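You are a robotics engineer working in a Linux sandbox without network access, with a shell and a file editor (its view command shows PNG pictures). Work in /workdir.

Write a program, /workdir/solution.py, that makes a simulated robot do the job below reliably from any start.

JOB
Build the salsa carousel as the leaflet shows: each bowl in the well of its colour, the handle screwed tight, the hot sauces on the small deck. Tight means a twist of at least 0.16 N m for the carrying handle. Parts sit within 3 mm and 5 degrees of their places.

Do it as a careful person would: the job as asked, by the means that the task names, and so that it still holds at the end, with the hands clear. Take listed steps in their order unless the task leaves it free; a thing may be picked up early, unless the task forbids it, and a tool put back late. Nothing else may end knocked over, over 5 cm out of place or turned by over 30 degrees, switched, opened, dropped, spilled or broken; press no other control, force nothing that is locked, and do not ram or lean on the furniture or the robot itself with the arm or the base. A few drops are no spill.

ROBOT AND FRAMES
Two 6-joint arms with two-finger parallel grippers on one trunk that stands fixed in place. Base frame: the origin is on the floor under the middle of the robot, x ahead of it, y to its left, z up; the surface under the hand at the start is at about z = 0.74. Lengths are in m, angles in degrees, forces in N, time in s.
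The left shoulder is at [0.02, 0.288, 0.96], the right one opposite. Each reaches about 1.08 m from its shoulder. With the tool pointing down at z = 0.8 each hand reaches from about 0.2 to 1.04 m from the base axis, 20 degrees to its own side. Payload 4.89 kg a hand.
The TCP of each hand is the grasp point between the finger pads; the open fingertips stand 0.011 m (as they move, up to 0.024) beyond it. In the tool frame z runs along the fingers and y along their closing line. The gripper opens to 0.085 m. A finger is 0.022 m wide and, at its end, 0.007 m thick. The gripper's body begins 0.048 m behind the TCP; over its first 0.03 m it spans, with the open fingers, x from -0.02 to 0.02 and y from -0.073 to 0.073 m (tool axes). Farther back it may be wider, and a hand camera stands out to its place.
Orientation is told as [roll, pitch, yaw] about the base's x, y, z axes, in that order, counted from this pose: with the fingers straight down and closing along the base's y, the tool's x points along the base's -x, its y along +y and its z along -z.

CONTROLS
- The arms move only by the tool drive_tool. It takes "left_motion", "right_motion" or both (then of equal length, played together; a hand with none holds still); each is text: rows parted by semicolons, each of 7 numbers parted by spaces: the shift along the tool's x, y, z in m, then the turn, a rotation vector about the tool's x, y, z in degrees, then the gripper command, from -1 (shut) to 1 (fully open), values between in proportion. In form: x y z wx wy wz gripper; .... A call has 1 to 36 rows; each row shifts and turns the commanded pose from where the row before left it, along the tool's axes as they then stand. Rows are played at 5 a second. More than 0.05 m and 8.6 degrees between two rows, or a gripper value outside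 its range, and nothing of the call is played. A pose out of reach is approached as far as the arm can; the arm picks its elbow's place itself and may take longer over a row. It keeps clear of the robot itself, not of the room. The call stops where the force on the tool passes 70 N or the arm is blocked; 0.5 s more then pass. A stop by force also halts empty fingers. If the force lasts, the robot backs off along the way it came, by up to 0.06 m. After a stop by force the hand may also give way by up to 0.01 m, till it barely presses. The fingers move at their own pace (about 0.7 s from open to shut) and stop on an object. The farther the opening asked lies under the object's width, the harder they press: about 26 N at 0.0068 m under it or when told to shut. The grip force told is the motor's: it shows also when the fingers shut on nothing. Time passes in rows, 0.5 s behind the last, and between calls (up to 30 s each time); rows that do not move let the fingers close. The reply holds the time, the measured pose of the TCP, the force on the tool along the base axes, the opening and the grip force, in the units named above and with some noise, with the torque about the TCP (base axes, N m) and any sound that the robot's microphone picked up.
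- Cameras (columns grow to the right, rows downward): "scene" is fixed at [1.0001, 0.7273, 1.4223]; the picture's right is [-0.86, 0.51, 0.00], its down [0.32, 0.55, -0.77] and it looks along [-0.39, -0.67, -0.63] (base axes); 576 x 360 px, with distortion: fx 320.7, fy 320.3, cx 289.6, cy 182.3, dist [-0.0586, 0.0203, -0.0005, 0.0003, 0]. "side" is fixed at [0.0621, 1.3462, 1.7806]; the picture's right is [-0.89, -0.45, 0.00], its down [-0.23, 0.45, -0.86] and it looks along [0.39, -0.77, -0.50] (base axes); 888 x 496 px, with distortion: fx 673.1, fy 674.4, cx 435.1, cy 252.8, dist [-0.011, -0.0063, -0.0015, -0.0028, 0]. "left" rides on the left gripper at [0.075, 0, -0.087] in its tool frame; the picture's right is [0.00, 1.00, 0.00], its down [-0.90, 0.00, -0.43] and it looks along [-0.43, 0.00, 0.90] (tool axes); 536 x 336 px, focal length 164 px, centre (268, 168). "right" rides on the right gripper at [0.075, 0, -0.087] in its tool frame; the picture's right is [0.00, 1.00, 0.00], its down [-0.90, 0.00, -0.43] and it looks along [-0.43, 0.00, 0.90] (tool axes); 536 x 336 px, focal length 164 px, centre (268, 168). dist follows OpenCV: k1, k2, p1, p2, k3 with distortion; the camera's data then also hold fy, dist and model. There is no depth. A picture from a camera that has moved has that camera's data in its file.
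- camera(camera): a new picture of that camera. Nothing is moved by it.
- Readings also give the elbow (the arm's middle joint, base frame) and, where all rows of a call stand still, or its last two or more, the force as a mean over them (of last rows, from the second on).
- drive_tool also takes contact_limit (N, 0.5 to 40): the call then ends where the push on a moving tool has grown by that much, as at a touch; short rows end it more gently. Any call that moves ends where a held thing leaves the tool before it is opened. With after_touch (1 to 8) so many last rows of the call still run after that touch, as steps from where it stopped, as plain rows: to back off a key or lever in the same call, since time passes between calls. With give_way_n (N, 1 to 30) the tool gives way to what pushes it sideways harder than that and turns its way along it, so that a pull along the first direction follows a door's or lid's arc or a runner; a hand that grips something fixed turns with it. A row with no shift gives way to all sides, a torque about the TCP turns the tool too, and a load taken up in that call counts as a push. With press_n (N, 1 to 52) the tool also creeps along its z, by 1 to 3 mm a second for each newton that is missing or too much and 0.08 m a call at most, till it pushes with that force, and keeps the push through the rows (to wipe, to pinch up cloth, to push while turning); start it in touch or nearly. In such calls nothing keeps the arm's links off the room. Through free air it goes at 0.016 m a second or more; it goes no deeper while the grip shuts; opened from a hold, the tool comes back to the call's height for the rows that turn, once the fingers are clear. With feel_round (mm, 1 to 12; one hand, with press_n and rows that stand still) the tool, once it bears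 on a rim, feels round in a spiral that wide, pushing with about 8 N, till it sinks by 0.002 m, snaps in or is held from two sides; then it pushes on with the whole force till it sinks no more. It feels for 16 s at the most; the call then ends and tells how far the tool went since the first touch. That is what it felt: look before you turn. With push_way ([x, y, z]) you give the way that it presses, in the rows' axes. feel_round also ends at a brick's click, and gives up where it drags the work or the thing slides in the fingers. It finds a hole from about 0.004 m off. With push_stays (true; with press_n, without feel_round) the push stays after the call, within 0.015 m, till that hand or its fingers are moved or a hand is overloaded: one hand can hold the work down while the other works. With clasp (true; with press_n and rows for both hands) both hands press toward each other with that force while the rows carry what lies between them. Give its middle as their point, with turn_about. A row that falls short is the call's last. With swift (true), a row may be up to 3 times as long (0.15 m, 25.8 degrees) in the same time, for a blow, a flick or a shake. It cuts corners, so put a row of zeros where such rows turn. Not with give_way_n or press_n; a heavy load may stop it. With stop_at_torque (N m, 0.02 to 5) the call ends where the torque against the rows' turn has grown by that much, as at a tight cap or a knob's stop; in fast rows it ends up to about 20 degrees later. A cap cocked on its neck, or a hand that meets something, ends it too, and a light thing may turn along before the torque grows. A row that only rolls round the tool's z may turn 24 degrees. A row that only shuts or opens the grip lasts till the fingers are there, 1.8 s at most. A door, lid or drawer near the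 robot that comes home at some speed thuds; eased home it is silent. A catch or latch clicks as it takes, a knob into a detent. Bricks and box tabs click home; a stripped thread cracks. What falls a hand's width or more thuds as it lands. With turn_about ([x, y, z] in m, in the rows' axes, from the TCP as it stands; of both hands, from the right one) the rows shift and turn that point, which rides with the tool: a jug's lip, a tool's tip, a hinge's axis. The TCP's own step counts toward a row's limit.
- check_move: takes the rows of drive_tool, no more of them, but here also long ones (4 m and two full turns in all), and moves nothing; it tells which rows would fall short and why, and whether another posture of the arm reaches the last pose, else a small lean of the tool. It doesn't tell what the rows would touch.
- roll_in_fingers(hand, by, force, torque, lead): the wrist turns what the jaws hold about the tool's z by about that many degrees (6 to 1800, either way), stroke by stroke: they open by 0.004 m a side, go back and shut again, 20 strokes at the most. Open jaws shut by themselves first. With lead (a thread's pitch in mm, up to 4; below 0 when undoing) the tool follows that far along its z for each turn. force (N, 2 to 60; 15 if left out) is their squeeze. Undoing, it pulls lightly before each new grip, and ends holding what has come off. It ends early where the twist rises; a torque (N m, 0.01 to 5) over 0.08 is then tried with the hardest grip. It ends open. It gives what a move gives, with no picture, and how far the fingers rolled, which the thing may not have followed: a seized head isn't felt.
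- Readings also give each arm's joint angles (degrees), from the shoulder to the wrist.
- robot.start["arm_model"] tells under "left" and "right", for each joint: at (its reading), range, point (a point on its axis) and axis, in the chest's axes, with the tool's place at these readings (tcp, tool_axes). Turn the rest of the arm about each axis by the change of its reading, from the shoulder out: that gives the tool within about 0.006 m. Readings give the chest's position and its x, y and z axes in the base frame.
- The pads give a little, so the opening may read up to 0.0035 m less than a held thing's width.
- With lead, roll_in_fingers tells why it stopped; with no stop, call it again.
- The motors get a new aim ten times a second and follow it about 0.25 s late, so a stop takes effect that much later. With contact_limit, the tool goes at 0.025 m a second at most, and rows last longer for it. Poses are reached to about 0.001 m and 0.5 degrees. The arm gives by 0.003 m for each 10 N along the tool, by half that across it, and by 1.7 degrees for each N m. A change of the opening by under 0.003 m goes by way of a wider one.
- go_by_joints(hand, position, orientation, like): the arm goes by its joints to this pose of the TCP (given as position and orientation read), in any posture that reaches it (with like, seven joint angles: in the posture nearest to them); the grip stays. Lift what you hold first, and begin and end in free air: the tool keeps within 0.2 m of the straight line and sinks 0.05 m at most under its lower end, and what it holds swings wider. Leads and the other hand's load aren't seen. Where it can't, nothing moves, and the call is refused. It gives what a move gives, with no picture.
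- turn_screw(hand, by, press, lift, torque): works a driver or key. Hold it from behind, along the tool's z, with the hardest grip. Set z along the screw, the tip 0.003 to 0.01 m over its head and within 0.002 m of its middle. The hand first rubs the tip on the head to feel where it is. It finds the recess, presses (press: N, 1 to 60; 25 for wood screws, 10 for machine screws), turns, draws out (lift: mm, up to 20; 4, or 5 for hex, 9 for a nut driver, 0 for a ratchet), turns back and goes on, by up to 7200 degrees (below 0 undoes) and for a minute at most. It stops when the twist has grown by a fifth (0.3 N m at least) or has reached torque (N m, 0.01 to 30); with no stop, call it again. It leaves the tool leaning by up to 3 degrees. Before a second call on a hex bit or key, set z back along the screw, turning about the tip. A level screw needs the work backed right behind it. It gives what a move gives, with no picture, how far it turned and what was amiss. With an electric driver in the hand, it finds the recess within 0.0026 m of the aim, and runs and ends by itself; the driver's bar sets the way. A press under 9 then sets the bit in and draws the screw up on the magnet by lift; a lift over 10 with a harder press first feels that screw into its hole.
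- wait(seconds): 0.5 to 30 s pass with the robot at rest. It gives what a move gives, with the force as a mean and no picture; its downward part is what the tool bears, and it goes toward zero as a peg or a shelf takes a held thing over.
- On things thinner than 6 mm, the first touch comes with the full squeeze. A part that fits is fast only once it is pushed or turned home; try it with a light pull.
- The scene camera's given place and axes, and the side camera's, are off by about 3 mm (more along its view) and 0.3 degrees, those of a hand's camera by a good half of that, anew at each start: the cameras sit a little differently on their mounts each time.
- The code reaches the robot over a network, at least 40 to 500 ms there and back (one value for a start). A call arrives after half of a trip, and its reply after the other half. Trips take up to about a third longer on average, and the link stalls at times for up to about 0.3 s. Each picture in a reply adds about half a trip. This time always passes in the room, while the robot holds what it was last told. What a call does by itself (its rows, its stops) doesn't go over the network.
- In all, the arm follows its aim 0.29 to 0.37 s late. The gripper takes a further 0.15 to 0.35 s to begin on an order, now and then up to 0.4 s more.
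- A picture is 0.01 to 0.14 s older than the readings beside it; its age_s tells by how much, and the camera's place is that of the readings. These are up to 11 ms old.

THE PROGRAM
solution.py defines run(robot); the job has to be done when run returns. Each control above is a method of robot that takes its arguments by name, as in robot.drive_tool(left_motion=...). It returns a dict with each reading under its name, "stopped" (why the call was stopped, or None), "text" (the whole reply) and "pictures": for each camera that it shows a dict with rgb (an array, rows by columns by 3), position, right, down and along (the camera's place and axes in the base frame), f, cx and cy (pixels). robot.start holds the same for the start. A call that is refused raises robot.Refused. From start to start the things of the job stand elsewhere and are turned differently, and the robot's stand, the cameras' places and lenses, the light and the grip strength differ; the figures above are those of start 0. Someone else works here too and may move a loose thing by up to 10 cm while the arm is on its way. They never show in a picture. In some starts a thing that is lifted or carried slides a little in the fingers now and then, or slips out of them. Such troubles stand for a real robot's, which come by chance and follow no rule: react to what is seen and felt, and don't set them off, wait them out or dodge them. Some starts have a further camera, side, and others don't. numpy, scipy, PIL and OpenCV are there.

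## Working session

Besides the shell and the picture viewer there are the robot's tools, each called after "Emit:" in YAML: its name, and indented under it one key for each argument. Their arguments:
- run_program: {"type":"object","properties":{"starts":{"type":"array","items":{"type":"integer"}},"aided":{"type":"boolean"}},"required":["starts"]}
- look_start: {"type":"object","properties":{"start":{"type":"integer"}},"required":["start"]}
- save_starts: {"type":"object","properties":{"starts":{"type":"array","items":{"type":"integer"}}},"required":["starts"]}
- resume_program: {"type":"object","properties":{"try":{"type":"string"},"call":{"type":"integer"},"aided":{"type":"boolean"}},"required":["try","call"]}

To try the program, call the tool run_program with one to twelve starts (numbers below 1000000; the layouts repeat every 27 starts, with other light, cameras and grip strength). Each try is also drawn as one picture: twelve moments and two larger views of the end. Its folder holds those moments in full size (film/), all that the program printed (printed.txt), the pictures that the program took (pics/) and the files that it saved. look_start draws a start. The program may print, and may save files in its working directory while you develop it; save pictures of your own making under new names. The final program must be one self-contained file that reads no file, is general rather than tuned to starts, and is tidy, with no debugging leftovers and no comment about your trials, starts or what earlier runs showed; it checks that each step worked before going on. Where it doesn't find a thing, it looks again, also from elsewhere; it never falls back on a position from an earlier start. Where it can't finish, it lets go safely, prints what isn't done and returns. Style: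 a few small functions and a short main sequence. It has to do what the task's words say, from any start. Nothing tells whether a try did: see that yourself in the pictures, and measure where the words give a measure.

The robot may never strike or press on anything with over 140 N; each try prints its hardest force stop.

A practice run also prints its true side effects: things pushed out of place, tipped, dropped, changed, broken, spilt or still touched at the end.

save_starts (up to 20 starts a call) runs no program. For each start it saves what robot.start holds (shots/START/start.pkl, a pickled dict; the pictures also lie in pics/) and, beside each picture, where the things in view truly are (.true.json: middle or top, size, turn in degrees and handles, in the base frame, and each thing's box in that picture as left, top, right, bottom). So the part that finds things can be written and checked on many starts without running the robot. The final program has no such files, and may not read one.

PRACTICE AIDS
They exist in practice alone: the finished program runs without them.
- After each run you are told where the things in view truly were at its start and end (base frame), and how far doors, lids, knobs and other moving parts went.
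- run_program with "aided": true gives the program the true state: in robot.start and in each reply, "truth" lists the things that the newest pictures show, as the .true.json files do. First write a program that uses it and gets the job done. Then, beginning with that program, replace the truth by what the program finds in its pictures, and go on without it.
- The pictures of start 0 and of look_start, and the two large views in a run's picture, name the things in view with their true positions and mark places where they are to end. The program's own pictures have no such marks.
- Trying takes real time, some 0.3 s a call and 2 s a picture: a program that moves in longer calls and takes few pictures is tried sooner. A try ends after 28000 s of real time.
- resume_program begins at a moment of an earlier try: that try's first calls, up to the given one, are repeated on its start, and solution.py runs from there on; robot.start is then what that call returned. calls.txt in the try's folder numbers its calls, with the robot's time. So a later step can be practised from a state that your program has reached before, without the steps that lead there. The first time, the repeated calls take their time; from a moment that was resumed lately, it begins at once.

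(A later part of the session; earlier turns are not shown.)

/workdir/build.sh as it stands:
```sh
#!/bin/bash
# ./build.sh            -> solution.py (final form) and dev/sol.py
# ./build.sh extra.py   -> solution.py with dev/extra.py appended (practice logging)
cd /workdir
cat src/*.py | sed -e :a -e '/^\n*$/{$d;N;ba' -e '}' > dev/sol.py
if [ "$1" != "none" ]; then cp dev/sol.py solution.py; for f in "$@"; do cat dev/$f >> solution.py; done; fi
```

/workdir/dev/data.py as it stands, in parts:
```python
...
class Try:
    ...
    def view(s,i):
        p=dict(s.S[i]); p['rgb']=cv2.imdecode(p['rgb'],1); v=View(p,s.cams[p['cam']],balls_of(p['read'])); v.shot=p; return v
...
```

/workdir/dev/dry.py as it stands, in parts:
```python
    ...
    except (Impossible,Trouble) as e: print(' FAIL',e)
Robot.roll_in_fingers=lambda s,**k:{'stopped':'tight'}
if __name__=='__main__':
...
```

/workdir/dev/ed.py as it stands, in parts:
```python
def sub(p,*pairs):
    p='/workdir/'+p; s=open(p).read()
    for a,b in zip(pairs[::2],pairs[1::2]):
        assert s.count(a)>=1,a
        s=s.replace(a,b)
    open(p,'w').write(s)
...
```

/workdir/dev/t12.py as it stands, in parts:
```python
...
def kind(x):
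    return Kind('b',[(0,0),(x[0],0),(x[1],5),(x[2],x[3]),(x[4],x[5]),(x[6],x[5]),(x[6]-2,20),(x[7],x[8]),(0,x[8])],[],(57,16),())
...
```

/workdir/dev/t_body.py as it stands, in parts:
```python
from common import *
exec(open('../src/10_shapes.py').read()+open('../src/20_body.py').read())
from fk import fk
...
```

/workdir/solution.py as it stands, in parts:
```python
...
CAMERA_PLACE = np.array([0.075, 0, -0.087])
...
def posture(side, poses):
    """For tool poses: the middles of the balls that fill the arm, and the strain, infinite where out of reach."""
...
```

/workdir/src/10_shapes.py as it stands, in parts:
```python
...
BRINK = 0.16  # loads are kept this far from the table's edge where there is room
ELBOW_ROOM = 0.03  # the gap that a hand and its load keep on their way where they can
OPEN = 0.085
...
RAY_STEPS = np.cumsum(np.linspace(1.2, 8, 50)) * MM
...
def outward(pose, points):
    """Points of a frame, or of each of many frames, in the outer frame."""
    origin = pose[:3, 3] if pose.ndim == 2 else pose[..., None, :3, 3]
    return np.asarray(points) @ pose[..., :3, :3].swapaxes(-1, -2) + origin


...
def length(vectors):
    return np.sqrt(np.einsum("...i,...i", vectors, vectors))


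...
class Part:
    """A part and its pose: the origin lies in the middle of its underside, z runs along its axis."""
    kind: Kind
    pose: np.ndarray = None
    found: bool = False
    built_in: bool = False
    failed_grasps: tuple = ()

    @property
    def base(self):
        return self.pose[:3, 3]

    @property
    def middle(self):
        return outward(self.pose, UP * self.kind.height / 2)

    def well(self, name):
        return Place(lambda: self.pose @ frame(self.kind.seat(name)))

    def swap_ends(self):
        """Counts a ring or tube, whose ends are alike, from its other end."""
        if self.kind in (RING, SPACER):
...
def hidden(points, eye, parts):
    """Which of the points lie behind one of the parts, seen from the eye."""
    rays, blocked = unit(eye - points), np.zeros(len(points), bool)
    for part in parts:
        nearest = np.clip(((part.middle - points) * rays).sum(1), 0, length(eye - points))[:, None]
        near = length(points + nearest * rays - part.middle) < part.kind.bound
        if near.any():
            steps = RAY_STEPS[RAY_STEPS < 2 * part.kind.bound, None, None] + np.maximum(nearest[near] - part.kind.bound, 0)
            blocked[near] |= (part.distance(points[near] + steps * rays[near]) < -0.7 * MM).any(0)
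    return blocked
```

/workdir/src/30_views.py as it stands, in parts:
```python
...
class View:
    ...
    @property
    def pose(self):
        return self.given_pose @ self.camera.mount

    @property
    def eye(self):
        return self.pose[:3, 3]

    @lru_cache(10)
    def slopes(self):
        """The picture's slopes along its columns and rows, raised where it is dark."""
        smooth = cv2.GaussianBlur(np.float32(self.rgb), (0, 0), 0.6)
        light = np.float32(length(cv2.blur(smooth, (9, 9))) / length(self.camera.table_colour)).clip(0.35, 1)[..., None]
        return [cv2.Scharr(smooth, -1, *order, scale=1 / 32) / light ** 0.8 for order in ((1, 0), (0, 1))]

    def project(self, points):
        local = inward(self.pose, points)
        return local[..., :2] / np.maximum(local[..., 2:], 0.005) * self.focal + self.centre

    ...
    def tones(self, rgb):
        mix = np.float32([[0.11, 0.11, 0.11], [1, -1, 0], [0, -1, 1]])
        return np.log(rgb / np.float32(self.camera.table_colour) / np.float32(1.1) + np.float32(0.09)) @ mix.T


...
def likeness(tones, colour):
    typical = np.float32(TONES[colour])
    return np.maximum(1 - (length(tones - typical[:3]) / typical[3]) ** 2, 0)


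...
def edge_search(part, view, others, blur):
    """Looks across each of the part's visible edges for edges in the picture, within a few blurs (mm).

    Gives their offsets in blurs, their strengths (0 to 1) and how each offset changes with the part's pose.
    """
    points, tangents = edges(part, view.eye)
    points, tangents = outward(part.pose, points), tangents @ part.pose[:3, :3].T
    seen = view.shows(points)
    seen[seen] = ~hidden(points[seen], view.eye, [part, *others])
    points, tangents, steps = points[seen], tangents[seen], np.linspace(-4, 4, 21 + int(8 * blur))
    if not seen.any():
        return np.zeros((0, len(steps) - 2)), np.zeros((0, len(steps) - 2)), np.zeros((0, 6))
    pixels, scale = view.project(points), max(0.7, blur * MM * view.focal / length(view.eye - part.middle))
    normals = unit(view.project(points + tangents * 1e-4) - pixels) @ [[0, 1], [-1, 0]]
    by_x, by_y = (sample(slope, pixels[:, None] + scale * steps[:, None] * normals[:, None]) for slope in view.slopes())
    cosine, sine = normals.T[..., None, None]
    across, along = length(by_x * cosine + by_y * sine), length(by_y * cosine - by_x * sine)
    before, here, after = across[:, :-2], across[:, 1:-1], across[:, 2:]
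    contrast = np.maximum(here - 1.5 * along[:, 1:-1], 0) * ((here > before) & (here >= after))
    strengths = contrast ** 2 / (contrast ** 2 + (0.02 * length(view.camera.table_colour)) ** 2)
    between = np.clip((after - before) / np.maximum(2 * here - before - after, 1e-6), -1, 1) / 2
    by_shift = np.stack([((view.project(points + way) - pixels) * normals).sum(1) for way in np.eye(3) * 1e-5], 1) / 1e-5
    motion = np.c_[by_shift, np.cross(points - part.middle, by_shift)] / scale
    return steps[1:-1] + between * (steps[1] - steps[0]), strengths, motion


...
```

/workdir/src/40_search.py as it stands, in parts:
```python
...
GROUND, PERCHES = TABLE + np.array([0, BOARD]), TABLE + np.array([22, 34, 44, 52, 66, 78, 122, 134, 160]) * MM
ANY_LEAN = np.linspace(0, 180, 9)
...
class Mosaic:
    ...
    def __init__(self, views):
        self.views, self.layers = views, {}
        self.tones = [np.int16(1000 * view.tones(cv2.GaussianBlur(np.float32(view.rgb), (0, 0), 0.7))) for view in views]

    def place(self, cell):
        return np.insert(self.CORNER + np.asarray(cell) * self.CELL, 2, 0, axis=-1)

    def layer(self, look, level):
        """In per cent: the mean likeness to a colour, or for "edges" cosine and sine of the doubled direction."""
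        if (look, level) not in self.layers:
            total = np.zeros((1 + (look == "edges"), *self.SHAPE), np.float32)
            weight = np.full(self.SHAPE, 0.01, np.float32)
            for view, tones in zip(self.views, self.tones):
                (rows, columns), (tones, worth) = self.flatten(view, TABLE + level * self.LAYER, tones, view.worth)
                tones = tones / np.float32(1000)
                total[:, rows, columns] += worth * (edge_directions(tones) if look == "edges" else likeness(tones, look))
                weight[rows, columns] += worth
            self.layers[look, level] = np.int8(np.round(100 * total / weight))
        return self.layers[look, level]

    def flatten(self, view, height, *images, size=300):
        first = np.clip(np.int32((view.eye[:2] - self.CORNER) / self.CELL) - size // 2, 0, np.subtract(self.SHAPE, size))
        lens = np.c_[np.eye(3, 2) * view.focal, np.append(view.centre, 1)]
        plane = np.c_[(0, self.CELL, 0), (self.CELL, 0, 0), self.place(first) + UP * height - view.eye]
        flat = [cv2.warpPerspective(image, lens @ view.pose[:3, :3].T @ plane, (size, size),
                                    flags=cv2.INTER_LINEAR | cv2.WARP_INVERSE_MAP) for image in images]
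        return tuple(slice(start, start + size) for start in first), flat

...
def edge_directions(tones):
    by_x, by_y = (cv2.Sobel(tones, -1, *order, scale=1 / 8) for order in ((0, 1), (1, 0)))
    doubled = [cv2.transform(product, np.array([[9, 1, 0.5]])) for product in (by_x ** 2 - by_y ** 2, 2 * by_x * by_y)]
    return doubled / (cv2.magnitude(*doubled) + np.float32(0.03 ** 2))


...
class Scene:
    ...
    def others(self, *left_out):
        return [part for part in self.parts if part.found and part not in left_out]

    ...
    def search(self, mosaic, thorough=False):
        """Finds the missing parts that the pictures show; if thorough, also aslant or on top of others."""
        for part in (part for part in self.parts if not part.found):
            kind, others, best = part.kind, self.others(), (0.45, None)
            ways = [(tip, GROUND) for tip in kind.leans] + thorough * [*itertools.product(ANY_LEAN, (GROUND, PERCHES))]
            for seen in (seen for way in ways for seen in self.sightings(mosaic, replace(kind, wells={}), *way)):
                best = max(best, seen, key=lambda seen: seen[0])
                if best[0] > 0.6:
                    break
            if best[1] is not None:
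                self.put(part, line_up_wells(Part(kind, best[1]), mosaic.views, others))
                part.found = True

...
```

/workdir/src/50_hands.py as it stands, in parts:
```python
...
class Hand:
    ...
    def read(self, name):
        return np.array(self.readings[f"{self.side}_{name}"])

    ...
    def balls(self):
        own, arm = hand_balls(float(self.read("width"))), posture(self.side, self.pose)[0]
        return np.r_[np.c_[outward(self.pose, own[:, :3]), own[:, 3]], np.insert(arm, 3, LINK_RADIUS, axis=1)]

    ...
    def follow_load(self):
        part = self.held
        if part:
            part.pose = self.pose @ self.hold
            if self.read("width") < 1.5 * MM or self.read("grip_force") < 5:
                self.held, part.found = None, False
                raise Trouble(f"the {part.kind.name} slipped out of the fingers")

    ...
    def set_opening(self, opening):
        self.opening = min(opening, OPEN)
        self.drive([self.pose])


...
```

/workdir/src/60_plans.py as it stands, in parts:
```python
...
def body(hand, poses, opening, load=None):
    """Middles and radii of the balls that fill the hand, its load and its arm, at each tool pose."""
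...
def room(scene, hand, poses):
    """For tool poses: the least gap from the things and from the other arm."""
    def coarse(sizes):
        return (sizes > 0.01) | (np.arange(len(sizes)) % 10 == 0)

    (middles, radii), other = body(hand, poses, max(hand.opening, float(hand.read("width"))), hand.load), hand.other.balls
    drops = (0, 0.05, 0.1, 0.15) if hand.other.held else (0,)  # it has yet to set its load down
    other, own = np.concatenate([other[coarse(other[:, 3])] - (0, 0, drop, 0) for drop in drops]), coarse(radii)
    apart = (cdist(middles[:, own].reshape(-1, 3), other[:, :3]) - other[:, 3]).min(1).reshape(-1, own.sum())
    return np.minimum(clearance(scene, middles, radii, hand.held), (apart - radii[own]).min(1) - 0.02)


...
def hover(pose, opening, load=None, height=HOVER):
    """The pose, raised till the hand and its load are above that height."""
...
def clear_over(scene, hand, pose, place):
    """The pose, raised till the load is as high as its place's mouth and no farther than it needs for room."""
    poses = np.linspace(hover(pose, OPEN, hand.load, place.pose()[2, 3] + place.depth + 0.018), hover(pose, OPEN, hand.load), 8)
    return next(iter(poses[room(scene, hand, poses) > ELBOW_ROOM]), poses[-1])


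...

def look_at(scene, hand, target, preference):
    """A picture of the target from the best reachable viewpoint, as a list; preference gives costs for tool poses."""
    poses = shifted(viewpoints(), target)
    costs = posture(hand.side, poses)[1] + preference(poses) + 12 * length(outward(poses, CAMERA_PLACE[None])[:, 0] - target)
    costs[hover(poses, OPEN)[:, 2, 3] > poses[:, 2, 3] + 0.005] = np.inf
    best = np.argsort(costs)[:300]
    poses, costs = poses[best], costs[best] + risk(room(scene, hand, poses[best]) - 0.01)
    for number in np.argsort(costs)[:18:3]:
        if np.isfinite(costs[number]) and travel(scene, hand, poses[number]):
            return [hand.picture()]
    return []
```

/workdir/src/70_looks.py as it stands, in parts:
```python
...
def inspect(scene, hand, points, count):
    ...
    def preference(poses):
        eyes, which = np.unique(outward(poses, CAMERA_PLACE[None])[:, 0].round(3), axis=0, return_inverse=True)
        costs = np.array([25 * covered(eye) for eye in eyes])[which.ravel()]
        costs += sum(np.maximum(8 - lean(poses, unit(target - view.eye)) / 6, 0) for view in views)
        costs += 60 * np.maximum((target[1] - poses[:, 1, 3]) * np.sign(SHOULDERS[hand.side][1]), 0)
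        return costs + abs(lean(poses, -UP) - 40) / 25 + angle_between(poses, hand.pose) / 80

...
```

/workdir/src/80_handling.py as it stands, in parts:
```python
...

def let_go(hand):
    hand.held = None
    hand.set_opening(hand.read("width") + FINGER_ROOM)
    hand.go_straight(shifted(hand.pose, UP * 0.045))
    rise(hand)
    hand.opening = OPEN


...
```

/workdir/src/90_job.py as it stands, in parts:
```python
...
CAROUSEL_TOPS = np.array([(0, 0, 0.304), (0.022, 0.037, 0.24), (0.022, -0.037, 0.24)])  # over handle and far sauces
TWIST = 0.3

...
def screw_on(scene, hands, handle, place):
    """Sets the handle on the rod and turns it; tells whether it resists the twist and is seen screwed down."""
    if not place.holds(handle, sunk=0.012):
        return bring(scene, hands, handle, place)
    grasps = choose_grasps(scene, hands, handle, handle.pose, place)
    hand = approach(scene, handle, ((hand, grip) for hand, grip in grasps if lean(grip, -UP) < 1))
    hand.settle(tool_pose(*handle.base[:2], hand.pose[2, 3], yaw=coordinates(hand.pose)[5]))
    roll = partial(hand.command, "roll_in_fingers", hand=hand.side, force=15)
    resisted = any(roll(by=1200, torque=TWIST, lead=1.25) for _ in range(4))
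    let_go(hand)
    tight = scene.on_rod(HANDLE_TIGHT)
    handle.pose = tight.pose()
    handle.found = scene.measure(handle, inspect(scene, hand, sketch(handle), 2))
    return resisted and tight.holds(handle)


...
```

```bash
cd /workdir/dev && export OMP_NUM_THREADS=1 OPENBLAS_NUM_THREADS=1 && python - <<'E'
from ed import *
sub('src/10_shapes.py','''        near = length(points + nearest * rays - part.middle) < part.kind.bound
        if near.any():
            steps = RAY_STEPS[RAY_STEPS < 2 * part.kind.bound, None, None] + np.maximum(nearest[near] - part.kind.bound, 0)
''','''        near = length(points + nearest * rays - part.middle) < part.kind.bound
        if near.any():
            entry = np.maximum(nearest[near] - part.kind.bound, 0)
            steps = entry + RAY_STEPS[RAY_STEPS < 2 * part.kind.bound, None, None]
''','ELBOW_ROOM','LEEWAY')
sub('src/30_views.py','''    by_shift = np.stack([((view.project(points + way) - pixels) * normals).sum(1) for way in np.eye(3) * 1e-5], 1) / 1e-5
''','''    by_shift = ((view.project(points + 1e-5 * np.eye(3)[:, None]) - pixels) * normals).sum(-1).T / 1e-5
''')
sub('src/40_search.py','''        self.views, self.layers = views, {}
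        self.tones = [np.int16(1000 * view.tones(cv2.GaussianBlur(np.float32(view.rgb), (0, 0), 0.7))) for view in views]
''','''        self.views, self.layers = views, {}
        self.tones = [np.int16(1000 * view.tones(view.blurred(0.7))) for view in views]
''','''                tones = tones / np.float32(1000)
                total[:, rows, columns] += worth * (edge_directions(tones) if look == "edges" else likeness(tones, look))
''','''                rate = edge_directions if look == "edges" else partial(likeness, colour=look)
                total[:, rows, columns] += worth * rate(tones / np.float32(1000))
''','''        first = np.clip(np.int32((view.eye[:2] - self.CORNER) / self.CELL) - size // 2, 0, np.subtract(self.SHAPE, size))
''','''        """A view's images as they lie on a level plane, and the cells that they cover."""
        below = np.int32((view.eye[:2] - self.CORNER) / self.CELL)
        first = np.clip(below - size // 2, 0, np.subtract(self.SHAPE, size))
''','''            kind, others, best = part.kind, self.others(), (0.45, None)
            ways = [(tip, GROUND) for tip in kind.leans] + thorough * [*itertools.product(ANY_LEAN, (GROUND, PERCHES))]
''','''            kind, others, best = part.kind, self.others(), (0.45, None)
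            ways = [(tip, GROUND) for tip in kind.leans]
            ways += itertools.product(ANY_LEAN, (GROUND, PERCHES)) if thorough else []
''')
sub('src/30_views.py','''    @lru_cache(10)
''','''    def blurred(self, sigma):
        return cv2.GaussianBlur(np.float32(self.rgb), (0, 0), sigma)

    @lru_cache(10)
''','''smooth = cv2.GaussianBlur(np.float32(self.rgb), (0, 0), 0.6)''','smooth = self.blurred(0.6)')
sub('src/60_plans.py','''    (middles, radii), other = body(hand, poses, max(hand.opening, float(hand.read("width"))), hand.load), hand.other.balls
''','''    (middles, radii), other = body(hand, poses, max(hand.opening, hand.width), hand.load), hand.other.balls
''','''    poses = np.linspace(hover(pose, OPEN, hand.load, place.pose()[2, 3] + place.depth + 0.018), hover(pose, OPEN, hand.load), 8)
''','''    mouth = place.pose()[2, 3] + place.depth
    poses = np.linspace(hover(pose, OPEN, hand.load, mouth + 0.018), hover(pose, OPEN, hand.load), 8)
''','''    costs = posture(hand.side, poses)[1] + preference(poses) + 12 * length(outward(poses, CAMERA_PLACE[None])[:, 0] - target)
''','''    costs = posture(hand.side, poses)[1] + preference(poses) + 12 * length(eyes_of(poses) - target)
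''','ELBOW_ROOM','LEEWAY','''def look_at(''','''def eyes_of(poses):
    return outward(poses, CAMERA_PLACE[None])[:, 0]


def look_at(''','is as high as its place\'s mouth and no farther than it needs for room','is above its place\'s mouth, and then only as far as it needs for room')
sub('src/70_looks.py','outward(poses, CAMERA_PLACE[None])[:, 0].round(3)','eyes_of(poses).round(3)')
sub('src/50_hands.py','float(self.read("width"))','self.width','self.read("width") <','self.width <','''    @property
    def pose(self):''','''    @property
    def width(self):
        return float(self.read("width"))

    @property
    def pose(self):''')
sub('src/80_handling.py','float(hand.read("width"))','hand.width','hand.read("width")','hand.width',
'''                let_go(hand)
        hand.set_opening(OPEN)
''','''                let_go(hand)
            hand.set_opening(OPEN)
''')
sub('src/90_job.py','''    roll = partial(hand.command, "roll_in_fingers", hand=hand.side, force=15)
    resisted = any(roll(by=1200, torque=TWIST, lead=1.25) for _ in range(4))
''','''    roll = partial(hand.command, "roll_in_fingers", hand=hand.side, by=1200, force=15, torque=TWIST, lead=PITCH)
    resisted = "torque asked for" in next(filter(None, (roll() for _ in range(4))), "")
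''','TWIST = 0.3','TWIST, PITCH = 0.3, 1.25  # N m, with a margin over what counts as tight; mm')
E
../build.sh; awk 'length>120' ../solution.py; cat ../src/80_handling.py | tail -25;  timeout 300 python dry.py '020_start16[34]'
```

```text
        for spot in scene.free_spots(part, kind.bound if tip else kind.radius):
            pose = shifted(resting_pose(kind, tip, spin), spot)
            with contextlib.suppress(NoWay):
                if not onward or any(choose_grasps(scene, hands, part, pose, onward)):
                    return move(scene, hands, part, Place(pose.copy))
    raise NoWay(f"no way was found to set the {kind.name} aside")


def recover(scene, hands):
    """Leaves both hands empty and above the table, having put down what they held."""
    for hand in hands:
        with contextlib.suppress(Trouble):
            if not (hand.held or hand.opening):
                let_go(hand)
            rise(hand)
            if hand.held:
                set_aside(scene, hands, hand.held)
        with contextlib.suppress(Trouble):
            if hand.held:
                hand.feel_to(shifted(hand.pose, UP * (TABLE - shell(hand.held)[:, 2].min())))
                hand.held.found = False
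                let_go(hand)
            hand.set_opening(OPEN)


020_start164 2: beaR35>35 hotR0[9-16]>0(aside 0) larL35>35 bluR0[5-16]>0 yelR0>0 greR15>15 redR15>15 spaR30>30 smaR15>15 carR0[8-16]>0 carR0 carR0 carR0 carR0 carR0 carR0 carR0 carR0 carR0 carR0 carR0 FAIL all tries with the carrying handle have failed
020_start163 1: beaR35>35 larL30>30 bluR15>15 yelR15[9-16]>15 greR15>15 redR0>0 spaR45[2-16]>45 smaR0>0 carR0>0 carR0 carR0 carR0 carR0 carR0 carR0 carR0 carR0 carR0 carR0 carR0 FAIL all tries with the carrying handle have failed
```

```bash
cd /workdir/dev && export OMP_NUM_THREADS=1 OPENBLAS_NUM_THREADS=1 && sed -i "s/'stopped':'tight'/'stopped':'rose to the torque asked for'/" dry.py && timeout 300 python dry.py '020_start164' && cd .. && ./build.sh && tail -3 solution.py && cp solution.py dev/final_v1.py && md5sum solution.py
```

```text
020_start164 2: beaR35>35 hotR0[9-16]>0(aside 0) larL35>35 bluR0[5-16]>0 yelR0>0 greR15>15 redR15>15 spaR30>30 smaR15>15 carR0[8-16]>0 carR0 hotR15>15 hotL15[2-16]>15 hotL15>15 OK 24s
    for hand in hands if scene.table else ():
        with contextlib.suppress(Trouble):
            park(scene, hand)
c35c16e425b8591979abdf5b3adec1c7  solution.py
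```

Emit:
run_program:
  starts: [1000,1001,1002,1003,1004,1005,1006,1007,1008]

```text
start 1000: the program ran to its end; ended at 1197 s after 561 calls; force stops 0; side effects: none; picture: runs/021_start1000/film.png
truly, at the start (base frame, m): carousel foot middle [0.638, -0.108, 0.823], turned -89.0 degrees; bearing ring middle [0.862, -0.517, 0.745], turned -39.0 degrees; large deck middle [0.654, 0.286, 0.768], turned -112.0 degrees; spacer tube middle [0.415, -0.531, 0.751], turned 87.0 degrees; small deck middle [0.685, -0.297, 0.767], turned -146.0 degrees; red salsa bowl middle [0.716, -0.489, 0.768], turned -54.0 degrees; green salsa bowl middle [0.516, -0.384, 0.768], turned -5.0 degrees; yellow salsa bowl middle [0.49, -0.205, 0.758], turned 45.0 degrees; blue salsa bowl middle [0.585, -0.599, 0.758], turned -177.0 degrees; hot sauce bottle middle [0.485, -0.075, 0.788], turned -47.0 degrees; hot sauce bottle middle [0.475, 0.23, 0.798], turned 25.0 degrees; hot sauce bottle middle [0.732, 0.017, 0.788], turned -114.0 degrees; carrying handle middle [0.504, -0.281, 0.798], turned 175.0 degrees; bowl board middle [0.613, -0.4, 0.75], turned -90.0 degrees; deck board middle [0.613, 0.19, 0.745], turned -90.0 degrees; carousel leaflet middle [0.916, -0.134, 0.873], turned -95.0 degrees
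truly, at the end (base frame, m): carousel foot middle [0.637, -0.108, 0.823], turned -90.0 degrees; bearing ring middle [0.637, -0.108, 0.769], turned -24.0 degrees; large deck middle [0.637, -0.108, 0.792], turned -106.0 degrees; spacer tube middle [0.638, -0.108, 0.835], turned 98.0 degrees; small deck middle [0.637, -0.108, 0.877], turned -82.0 degrees; red salsa bowl middle [0.6, -0.04, 0.8], turned -55.0 degrees; green salsa bowl middle [0.571, -0.146, 0.8], turned 9.0 degrees; yellow salsa bowl middle [0.676, -0.176, 0.8], turned 73.0 degrees; blue salsa bowl middle [0.706, -0.069, 0.8], turned -118.0 degrees; hot sauce bottle middle [0.663, -0.142, 0.913], turned 94.0 degrees; hot sauce bottle middle [0.654, -0.069, 0.913], turned 109.0 degrees; hot sauce bottle middle [0.595, -0.114, 0.913], turned 15.0 degrees; carrying handle middle [0.637, -0.108, 0.943], turned 174.0 degrees; bowl board middle [0.613, -0.4, 0.75], turned -90.0 degrees; folded blue t-shirt middle [0.643, 0.598, 0.771], turned -89.0 degrees
The carousel is built.

start 1001: the program ran to its end; ended at 1089 s after 585 calls; force stops 0; side effects: none; picture: runs/021_start1001/film.png
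truly, at the start (base frame, m): carousel foot middle [0.647, -0.016, 0.823], turned 90.0 degrees; bearing ring middle [0.73, -0.35, 0.755], turned 173.0 degrees; large deck middle [0.776, 0.264, 0.768], turned 96.0 degrees; spacer tube middle [0.752, -0.292, 0.775], turned 12.0 degrees; small deck middle [0.858, -0.307, 0.767], turned 81.0 degrees; red salsa bowl middle [0.9, -0.151, 0.758], turned -24.0 degrees; green salsa bowl middle [0.767, -0.537, 0.758], turned -115.0 degrees; yellow salsa bowl middle [0.719, -0.161, 0.758], turned 50.0 degrees; blue salsa bowl middle [0.599, -0.458, 0.768], turned -169.0 degrees; hot sauce bottle middle [0.567, 0.145, 0.788], turned 177.0 degrees; hot sauce bottle middle [0.815, 0.077, 0.788], turned 20.0 degrees; hot sauce bottle middle [0.637, -0.137, 0.788], turned 120.0 degrees; carrying handle middle [0.627, -0.383, 0.798], turned 110.0 degrees; bowl board middle [0.763, -0.35, 0.75], turned -90.0 degrees; deck board middle [0.763, 0.24, 0.745], turned -90.0 degrees
truly, at the end (base frame, m): carousel foot middle [0.647, -0.016, 0.823], turned 90.0 degrees; bearing ring middle [0.647, -0.017, 0.769], turned 159.0 degrees; large deck middle [0.648, -0.017, 0.792], turned 89.0 degrees; spacer tube middle [0.647, -0.016, 0.835], turned 14.0 degrees; small deck middle [0.647, -0.016, 0.877], turned 29.0 degrees; red salsa bowl middle [0.702, -0.073, 0.8], turned -57.0 degrees; green salsa bowl middle [0.702, 0.037, 0.8], turned -25.0 degrees; yellow salsa bowl middle [0.593, 0.038, 0.8], turned 50.0 degrees; blue salsa bowl middle [0.592, -0.071, 0.8], turned -171.0 degrees; hot sauce bottle middle [0.669, 0.021, 0.913], turned -39.0 degrees; hot sauce bottle middle [0.605, -0.015, 0.913], turned 36.0 degrees; hot sauce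 bottle middle [0.669, -0.052, 0.913], turned 103.0 degrees; carrying handle middle [0.647, -0.016, 0.943], turned 122.0 degrees
The carousel is built.

start 1002: the program ran to its end; ended at 1130 s after 632 calls; force stops 0; side effects: none; picture: runs/021_start1002/film.png
truly, at the start (base frame, m): carousel foot middle [0.719, -0.032, 0.823], turned -21.0 degrees; bearing ring middle [0.876, -0.395, 0.745], turned 32.0 degrees; large deck middle [0.68, 0.239, 0.768], turned -1.0 degrees; spacer tube middle [0.505, -0.267, 0.775], turned -97.0 degrees; small deck middle [0.717, -0.248, 0.767], turned -90.0 degrees; red salsa bowl middle [0.533, 0.024, 0.758], turned 19.0 degrees; green salsa bowl middle [0.646, -0.41, 0.768], turned 177.0 degrees; yellow salsa bowl middle [0.549, -0.158, 0.765], turned 77.0 degrees; blue salsa bowl middle [0.475, -0.428, 0.768], turned 23.0 degrees; hot sauce bottle middle [0.523, 0.365, 0.798], turned 150.0 degrees; hot sauce bottle middle [0.583, -0.064, 0.788], turned 5.0 degrees; hot sauce bottle middle [0.466, -0.089, 0.788], turned 32.0 degrees; carrying handle middle [0.632, -0.524, 0.754], turned 0.0 degrees; bowl board middle [0.638, -0.319, 0.75], turned -90.0 degrees; deck board middle [0.663, 0.24, 0.745], turned -90.0 degrees
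truly, at the end (base frame, m): carousel foot middle [0.719, -0.032, 0.823], turned -23.0 degrees; bearing ring middle [0.719, -0.032, 0.769], turned 43.0 degrees; large deck middle [0.72, -0.032, 0.792], turned -39.0 degrees; spacer tube middle [0.719, -0.031, 0.835], turned 171.0 degrees; small deck middle [0.719, -0.032, 0.877], turned -97.0 degrees; red salsa bowl middle [0.644, -0.041, 0.8], turned 26.0 degrees; green salsa bowl middle [0.729, -0.11, 0.8], turned 169.0 degrees; yellow salsa bowl middle [0.797, -0.024, 0.8], turned 22.0 degrees; blue salsa bowl middle [0.711, 0.045, 0.8], turned -47.0 degrees; hot sauce bottle middle [0.744, 0.002, 0.913], turned -164.0 degrees; hot sauce bottle middle [0.678, -0.027, 0.913], turned -21.0 degrees; hot sauce bottle middle [0.737, -0.071, 0.913], turned -65.0 degrees; carrying handle middle [0.719, -0.032, 0.944], turned 67.0 degrees; bowl board middle [0.638, -0.319, 0.75], turned -90.0 degrees
Trying again: the bearing ring or a thing near it isn't where it was.
The carousel is built.

start 1003: the program ran to its end; ended at 1073 s after 602 calls; force stops 0; side effects: none; picture: runs/021_start1003/film.png
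truly, at the start (base frame, m): carousel foot middle [0.648, 0.0, 0.823], turned -90.0 degrees; bearing ring middle [0.703, -0.496, 0.745], turned -151.0 degrees; large deck middle [0.694, 0.352, 0.768], turned -97.0 degrees; spacer tube middle [0.43, -0.413, 0.765], turned 141.0 degrees; small deck middle [0.638, -0.211, 0.767], turned -177.0 degrees; red salsa bowl middle [0.517, -0.104, 0.758], turned -7.0 degrees; green salsa bowl middle [0.512, -0.267, 0.768], turned 156.0 degrees; yellow salsa bowl middle [0.444, 0.098, 0.758], turned 26.0 degrees; blue salsa bowl middle [0.722, -0.385, 0.768], turned 56.0 degrees; hot sauce bottle middle [0.443, 0.404, 0.798], turned -162.0 degrees; hot sauce bottle middle [0.597, 0.165, 0.798], turned 74.0 degrees; hot sauce bottle middle [0.764, 0.055, 0.788], turned -40.0 degrees; carrying handle middle [0.582, -0.474, 0.788], turned -77.0 degrees; bowl board middle [0.613, -0.3, 0.75], turned -90.0 degrees; deck board middle [0.599, 0.285, 0.745], turned -91.0 degrees
truly, at the end (base frame, m): carousel foot middle [0.648, 0.002, 0.823], turned -91.0 degrees; bearing ring middle [0.648, 0.002, 0.769], turned -129.0 degrees; large deck middle [0.648, 0.001, 0.792], turned -105.0 degrees; spacer tube middle [0.647, 0.002, 0.835], turned 67.0 degrees; small deck middle [0.648, 0.002, 0.877], turned 151.0 degrees; red salsa bowl middle [0.609, 0.069, 0.8], turned -37.0 degrees; green salsa bowl middle [0.581, -0.038, 0.8], turned 142.0 degrees; yellow salsa bowl middle [0.688, -0.065, 0.8], turned 41.0 degrees; blue salsa bowl middle [0.714, 0.04, 0.8], turned 117.0 degrees; hot sauce bottle middle [0.668, 0.039, 0.913], turned -103.0 degrees; hot sauce bottle middle [0.67, -0.034, 0.913], turned -74.0 degrees; hot sauce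 bottle middle [0.606, 0.001, 0.913], turned -119.0 degrees; carrying handle middle [0.648, 0.002, 0.943], turned -47.0 degrees; bowl board middle [0.613, -0.3, 0.75], turned -90.0 degrees; deck board middle [0.599, 0.285, 0.745], turned -91.0 degrees
The carousel is built.

start 1004: the program ran to its end; ended at 1052 s after 577 calls; force stops 0; side effects: none; picture: runs/021_start1004/film.png
truly, at the start (base frame, m): carousel foot middle [0.754, -0.077, 0.823], turned 14.0 degrees; bearing ring middle [0.603, -0.505, 0.753], turned 23.0 degrees; large deck middle [0.765, 0.286, 0.768], turned -100.0 degrees; spacer tube middle [0.949, -0.297, 0.765], turned -165.0 degrees; small deck middle [0.816, -0.304, 0.767], turned 96.0 degrees; red salsa bowl middle [0.581, -0.357, 0.765], turned 20.0 degrees; green salsa bowl middle [0.837, -0.479, 0.768], turned 24.0 degrees; yellow salsa bowl middle [0.643, -0.238, 0.768], turned 0.0 degrees; blue salsa bowl middle [0.606, -0.137, 0.758], turned -166.0 degrees; hot sauce bottle middle [0.597, 0.084, 0.788], turned 19.0 degrees; hot sauce bottle middle [0.764, 0.107, 0.788], turned -32.0 degrees; hot sauce bottle middle [0.916, 0.06, 0.788], turned -99.0 degrees; carrying handle middle [0.921, -0.474, 0.798], turned -174.0 degrees; bowl board middle [0.763, -0.35, 0.75], turned -90.0 degrees; deck board middle [0.744, 0.259, 0.745], turned -89.0 degrees
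truly, at the end (base frame, m): carousel foot middle [0.754, -0.077, 0.823], turned 13.0 degrees; bearing ring middle [0.754, -0.076, 0.769], turned 84.0 degrees; large deck middle [0.754, -0.077, 0.792], turned -120.0 degrees; spacer tube middle [0.754, -0.077, 0.835], turned -166.0 degrees; small deck middle [0.754, -0.077, 0.877], turned 148.0 degrees; red salsa bowl middle [0.735, -0.003, 0.8], turned -22.0 degrees; green salsa bowl middle [0.68, -0.097, 0.8], turned 22.0 degrees; yellow salsa bowl middle [0.775, -0.153, 0.8], turned -16.0 degrees; blue salsa bowl middle [0.828, -0.057, 0.8], turned 178.0 degrees; hot sauce bottle middle [0.712, -0.076, 0.913], turned -13.0 degrees; hot sauce bottle middle [0.777, -0.04, 0.913], turned -94.0 degrees; hot sauce bottle middle [0.775, -0.115, 0.913], turned -10.0 degrees; carrying handle middle [0.754, -0.077, 0.944], turned -171.0 degrees
The carousel is built.

start 1005: the program ran to its end; ended at 1307 s after 555 calls; force stops 0; side effects: none; picture: runs/021_start1005/film.png
truly, at the start (base frame, m): carousel foot middle [0.72, -0.031, 0.823], turned 161.0 degrees; bearing ring middle [0.751, -0.237, 0.755], turned -178.0 degrees; large deck middle [0.849, 0.406, 0.768], turned -37.0 degrees; spacer tube middle [0.895, -0.125, 0.765], turned -119.0 degrees; small deck middle [0.88, -0.26, 0.767], turned -118.0 degrees; red salsa bowl middle [0.927, -0.032, 0.758], turned 25.0 degrees; green salsa bowl middle [0.881, -0.478, 0.758], turned 171.0 degrees; yellow salsa bowl middle [0.768, -0.507, 0.758], turned 122.0 degrees; blue salsa bowl middle [0.625, -0.391, 0.763], turned 75.0 degrees; hot sauce bottle middle [0.703, 0.115, 0.788], turned -28.0 degrees; hot sauce bottle middle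 [0.813, 0.149, 0.788], turned 136.0 degrees; hot sauce bottle middle [0.652, 0.178, 0.798], turned -73.0 degrees; carrying handle middle [0.751, -0.171, 0.798], turned -179.0 degrees; bowl board middle [0.813, -0.3, 0.75], turned -90.0 degrees; deck board middle [0.808, 0.299, 0.745], turned -90.0 degrees
truly, at the end (base frame, m): carousel foot middle [0.72, -0.031, 0.823], turned 161.0 degrees; bearing ring middle [0.72, -0.031, 0.769], turned 179.0 degrees; large deck middle [0.72, -0.031, 0.792], turned -52.0 degrees; spacer tube middle [0.72, -0.031, 0.835], turned -119.0 degrees; small deck middle [0.72, -0.032, 0.877], turned -90.0 degrees; red salsa bowl middle [0.642, -0.023, 0.8], turned 18.0 degrees; green salsa bowl middle [0.711, -0.109, 0.8], turned -121.0 degrees; yellow salsa bowl middle [0.798, -0.04, 0.8], turned -50.0 degrees; blue salsa bowl middle [0.729, 0.045, 0.8], turned -11.0 degrees; hot sauce bottle middle [0.742, -0.068, 0.913], turned 151.0 degrees; hot sauce bottle middle [0.678, -0.031, 0.913], turned 151.0 degrees; hot sauce bottle middle [0.742, 0.006, 0.913], turned 47.0 degrees; carrying handle middle [0.72, -0.031, 0.944], turned -171.0 degrees
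The carousel is built.

start 1006: the program ran to its end; ended at 1087 s after 600 calls; force stops 0; side effects: none; picture: runs/021_start1006/film.png
truly, at the start (base frame, m): carousel foot middle [0.708, 0.044, 0.823], turned 112.0 degrees; bearing ring middle [0.95, -0.308, 0.745], turned -102.0 degrees; large deck middle [0.727, 0.292, 0.768], turned 170.0 degrees; spacer tube middle [0.753, -0.432, 0.765], turned 156.0 degrees; small deck middle [0.778, -0.16, 0.767], turned -89.0 degrees; red salsa bowl middle [0.517, -0.218, 0.764], turned 102.0 degrees; green salsa bowl middle [0.691, -0.447, 0.758], turned -9.0 degrees; yellow salsa bowl middle [0.557, -0.347, 0.768], turned 88.0 degrees; blue salsa bowl middle [0.513, -0.109, 0.764], turned 125.0 degrees; hot sauce bottle middle [0.608, 0.465, 0.798], turned 43.0 degrees; hot sauce bottle middle [0.547, 0.099, 0.788], turned 45.0 degrees; hot sauce bottle middle [0.504, 0.259, 0.788], turned -21.0 degrees; carrying handle middle [0.592, -0.439, 0.788], turned -168.0 degrees; bowl board middle [0.699, -0.232, 0.75], turned -89.0 degrees; deck board middle [0.698, 0.333, 0.745], turned -94.0 degrees
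truly, at the end (base frame, m): carousel foot middle [0.708, 0.044, 0.823], turned 111.0 degrees; bearing ring middle [0.707, 0.045, 0.769], turned -90.0 degrees; large deck middle [0.707, 0.045, 0.792], turned 165.0 degrees; spacer tube middle [0.707, 0.044, 0.835], turned -160.0 degrees; small deck middle [0.708, 0.044, 0.877], turned -91.0 degrees; red salsa bowl middle [0.775, 0.084, 0.8], turned 152.0 degrees; green salsa bowl middle [0.668, 0.112, 0.8], turned 22.0 degrees; yellow salsa bowl middle [0.64, 0.005, 0.8], turned 148.0 degrees; blue salsa bowl middle [0.747, -0.022, 0.8], turned 25.0 degrees; hot sauce bottle middle [0.731, 0.082, 0.913], turned 103.0 degrees; hot sauce bottle middle [0.729, 0.007, 0.913], turned 165.0 degrees; hot sauce bottle middle [0.666, 0.045, 0.913], turned -111.0 degrees; carrying handle middle [0.708, 0.044, 0.944], turned -115.0 degrees
The carousel is built.

start 1007: the program ran to its end; ended at 354 s after 375 calls; force stops 0; side effects: none; picture: runs/021_start1007/film.png
truly, at the start (base frame, m): carousel foot middle [0.773, -0.131, 0.823], turned 169.0 degrees; bearing ring middle [0.909, -0.448, 0.745], turned 30.0 degrees; large deck middle [0.754, 0.1, 0.768], turned 87.0 degrees; spacer tube middle [0.643, -0.324, 0.775], turned 173.0 degrees; small deck middle [0.793, -0.33, 0.767], turned -90.0 degrees; red salsa bowl middle [0.612, -0.423, 0.768], turned -79.0 degrees; green salsa bowl middle [0.602, -0.568, 0.763], turned 74.0 degrees; yellow salsa bowl middle [0.793, -0.485, 0.768], turned -41.0 degrees; blue salsa bowl middle [0.859, -0.575, 0.758], turned -67.0 degrees; hot sauce bottle middle [0.515, 0.046, 0.788], turned 11.0 degrees; hot sauce bottle middle [0.63, 0.374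, 0.755], turned -178.0 degrees; hot sauce bottle middle [0.642, -0.056, 0.788], turned -82.0 degrees; carrying handle middle [0.522, -0.432, 0.788], turned 2.0 degrees; deck board middle [0.713, 0.19, 0.745], turned -90.0 degrees; bowl board middle [0.713, -0.4, 0.75], turned -90.0 degrees
truly, at the end (base frame, m): carousel foot middle [0.773, -0.131, 0.823], turned 169.0 degrees; bearing ring middle [0.774, -0.132, 0.769], turned 30.0 degrees; large deck middle [0.773, -0.131, 0.792], turned 74.0 degrees; spacer tube middle [0.643, -0.324, 0.775], turned 173.0 degrees; small deck middle [0.793, -0.33, 0.767], turned -90.0 degrees; red salsa bowl middle [0.612, -0.423, 0.768], turned -79.0 degrees; green salsa bowl middle [0.602, -0.568, 0.763], turned 74.0 degrees; yellow salsa bowl middle [0.793, -0.485, 0.768], turned -41.0 degrees; blue salsa bowl middle [0.706, -0.169, 0.8], turned -22.0 degrees; hot sauce bottle middle [0.515, 0.046, 0.788], turned 11.0 degrees; hot sauce bottle middle [0.63, 0.374, 0.755], turned -178.0 degrees; hot sauce bottle middle [0.642, -0.056, 0.788], turned -82.0 degrees; carrying handle middle [0.522, -0.432, 0.788], turned 2.0 degrees
Trying again: the left arm found no way out of the work.
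Trying again: the left arm found no way out of the work.
Trying again: the left arm found no way out of the work.
Trying again: the left arm found no way out of the work.
Trying again: the left arm found no way out of the work.
Trying again: the left arm found no way out of the work.
Trying again: the left arm found no way out of the work.
Trying again: the left arm found no way out of the work.
Trying again: the left arm found no way out of the work.
Trying again: the left arm found no way out of the work.
Trying again: the left arm found no way out of the work.
Trying again: the left arm found no way out of the work.
Stopped, as all tries with the yellow bowl have failed. Not done: small deck, yellow bowl, green bowl, red bowl, hot sauce, hot sauce, hot sauce, carrying handle, spacer tube.

start 1008: the program ran to its end; ended at 1040 s after 596 calls; force stops 0; side effects: none; picture: runs/021_start1008/film.png
truly, at the start (base frame, m): carousel foot middle [0.641, -0.016, 0.823], turned -166.0 degrees; bearing ring middle [0.81, -0.358, 0.755], turned 33.0 degrees; large deck middle [0.8, 0.39, 0.768], turned -101.0 degrees; spacer tube middle [0.868, -0.479, 0.765], turned -88.0 degrees; small deck middle [0.793, -0.23, 0.767], turned -90.0 degrees; red salsa bowl middle [0.731, -0.363, 0.768], turned -93.0 degrees; green salsa bowl middle [0.587, -0.439, 0.768], turned -56.0 degrees; yellow salsa bowl middle [0.85, -0.042, 0.758], turned 84.0 degrees; blue salsa bowl middle [0.585, -0.189, 0.768], turned -9.0 degrees; hot sauce bottle middle [0.546, 0.369, 0.798], turned -129.0 degrees; hot sauce bottle middle [0.61, 0.389, 0.798], turned -36.0 degrees; hot sauce bottle middle [0.552, 0.127, 0.788], turned 28.0 degrees; carrying handle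 middle [0.756, -0.506, 0.754], turned 6.0 degrees; bowl board middle [0.713, -0.3, 0.75], turned -90.0 degrees; deck board middle [0.71, 0.299, 0.745], turned -93.0 degrees
truly, at the end (base frame, m): carousel foot middle [0.641, -0.016, 0.823], turned -167.0 degrees; bearing ring middle [0.641, -0.016, 0.769], turned 29.0 degrees; large deck middle [0.641, -0.016, 0.792], turned -123.0 degrees; spacer tube middle [0.64, -0.016, 0.835], turned -73.0 degrees; small deck middle [0.641, -0.016, 0.877], turned -91.0 degrees; red salsa bowl middle [0.624, 0.06, 0.8], turned -80.0 degrees; green salsa bowl middle [0.564, -0.032, 0.8], turned -14.0 degrees; yellow salsa bowl middle [0.657, -0.092, 0.8], turned 110.0 degrees; blue salsa bowl middle [0.717, 0.001, 0.8], turned -9.0 degrees; hot sauce bottle middle [0.599, -0.016, 0.913], turned 140.0 degrees; hot sauce bottle middle [0.663, 0.021, 0.913], turned 9.0 degrees; hot sauce bottle middle [0.663, -0.054, 0.913], turned -167.0 degrees; carrying handle middle [0.641, -0.016, 0.944], turned -165.0 degrees
The carousel is built.
```

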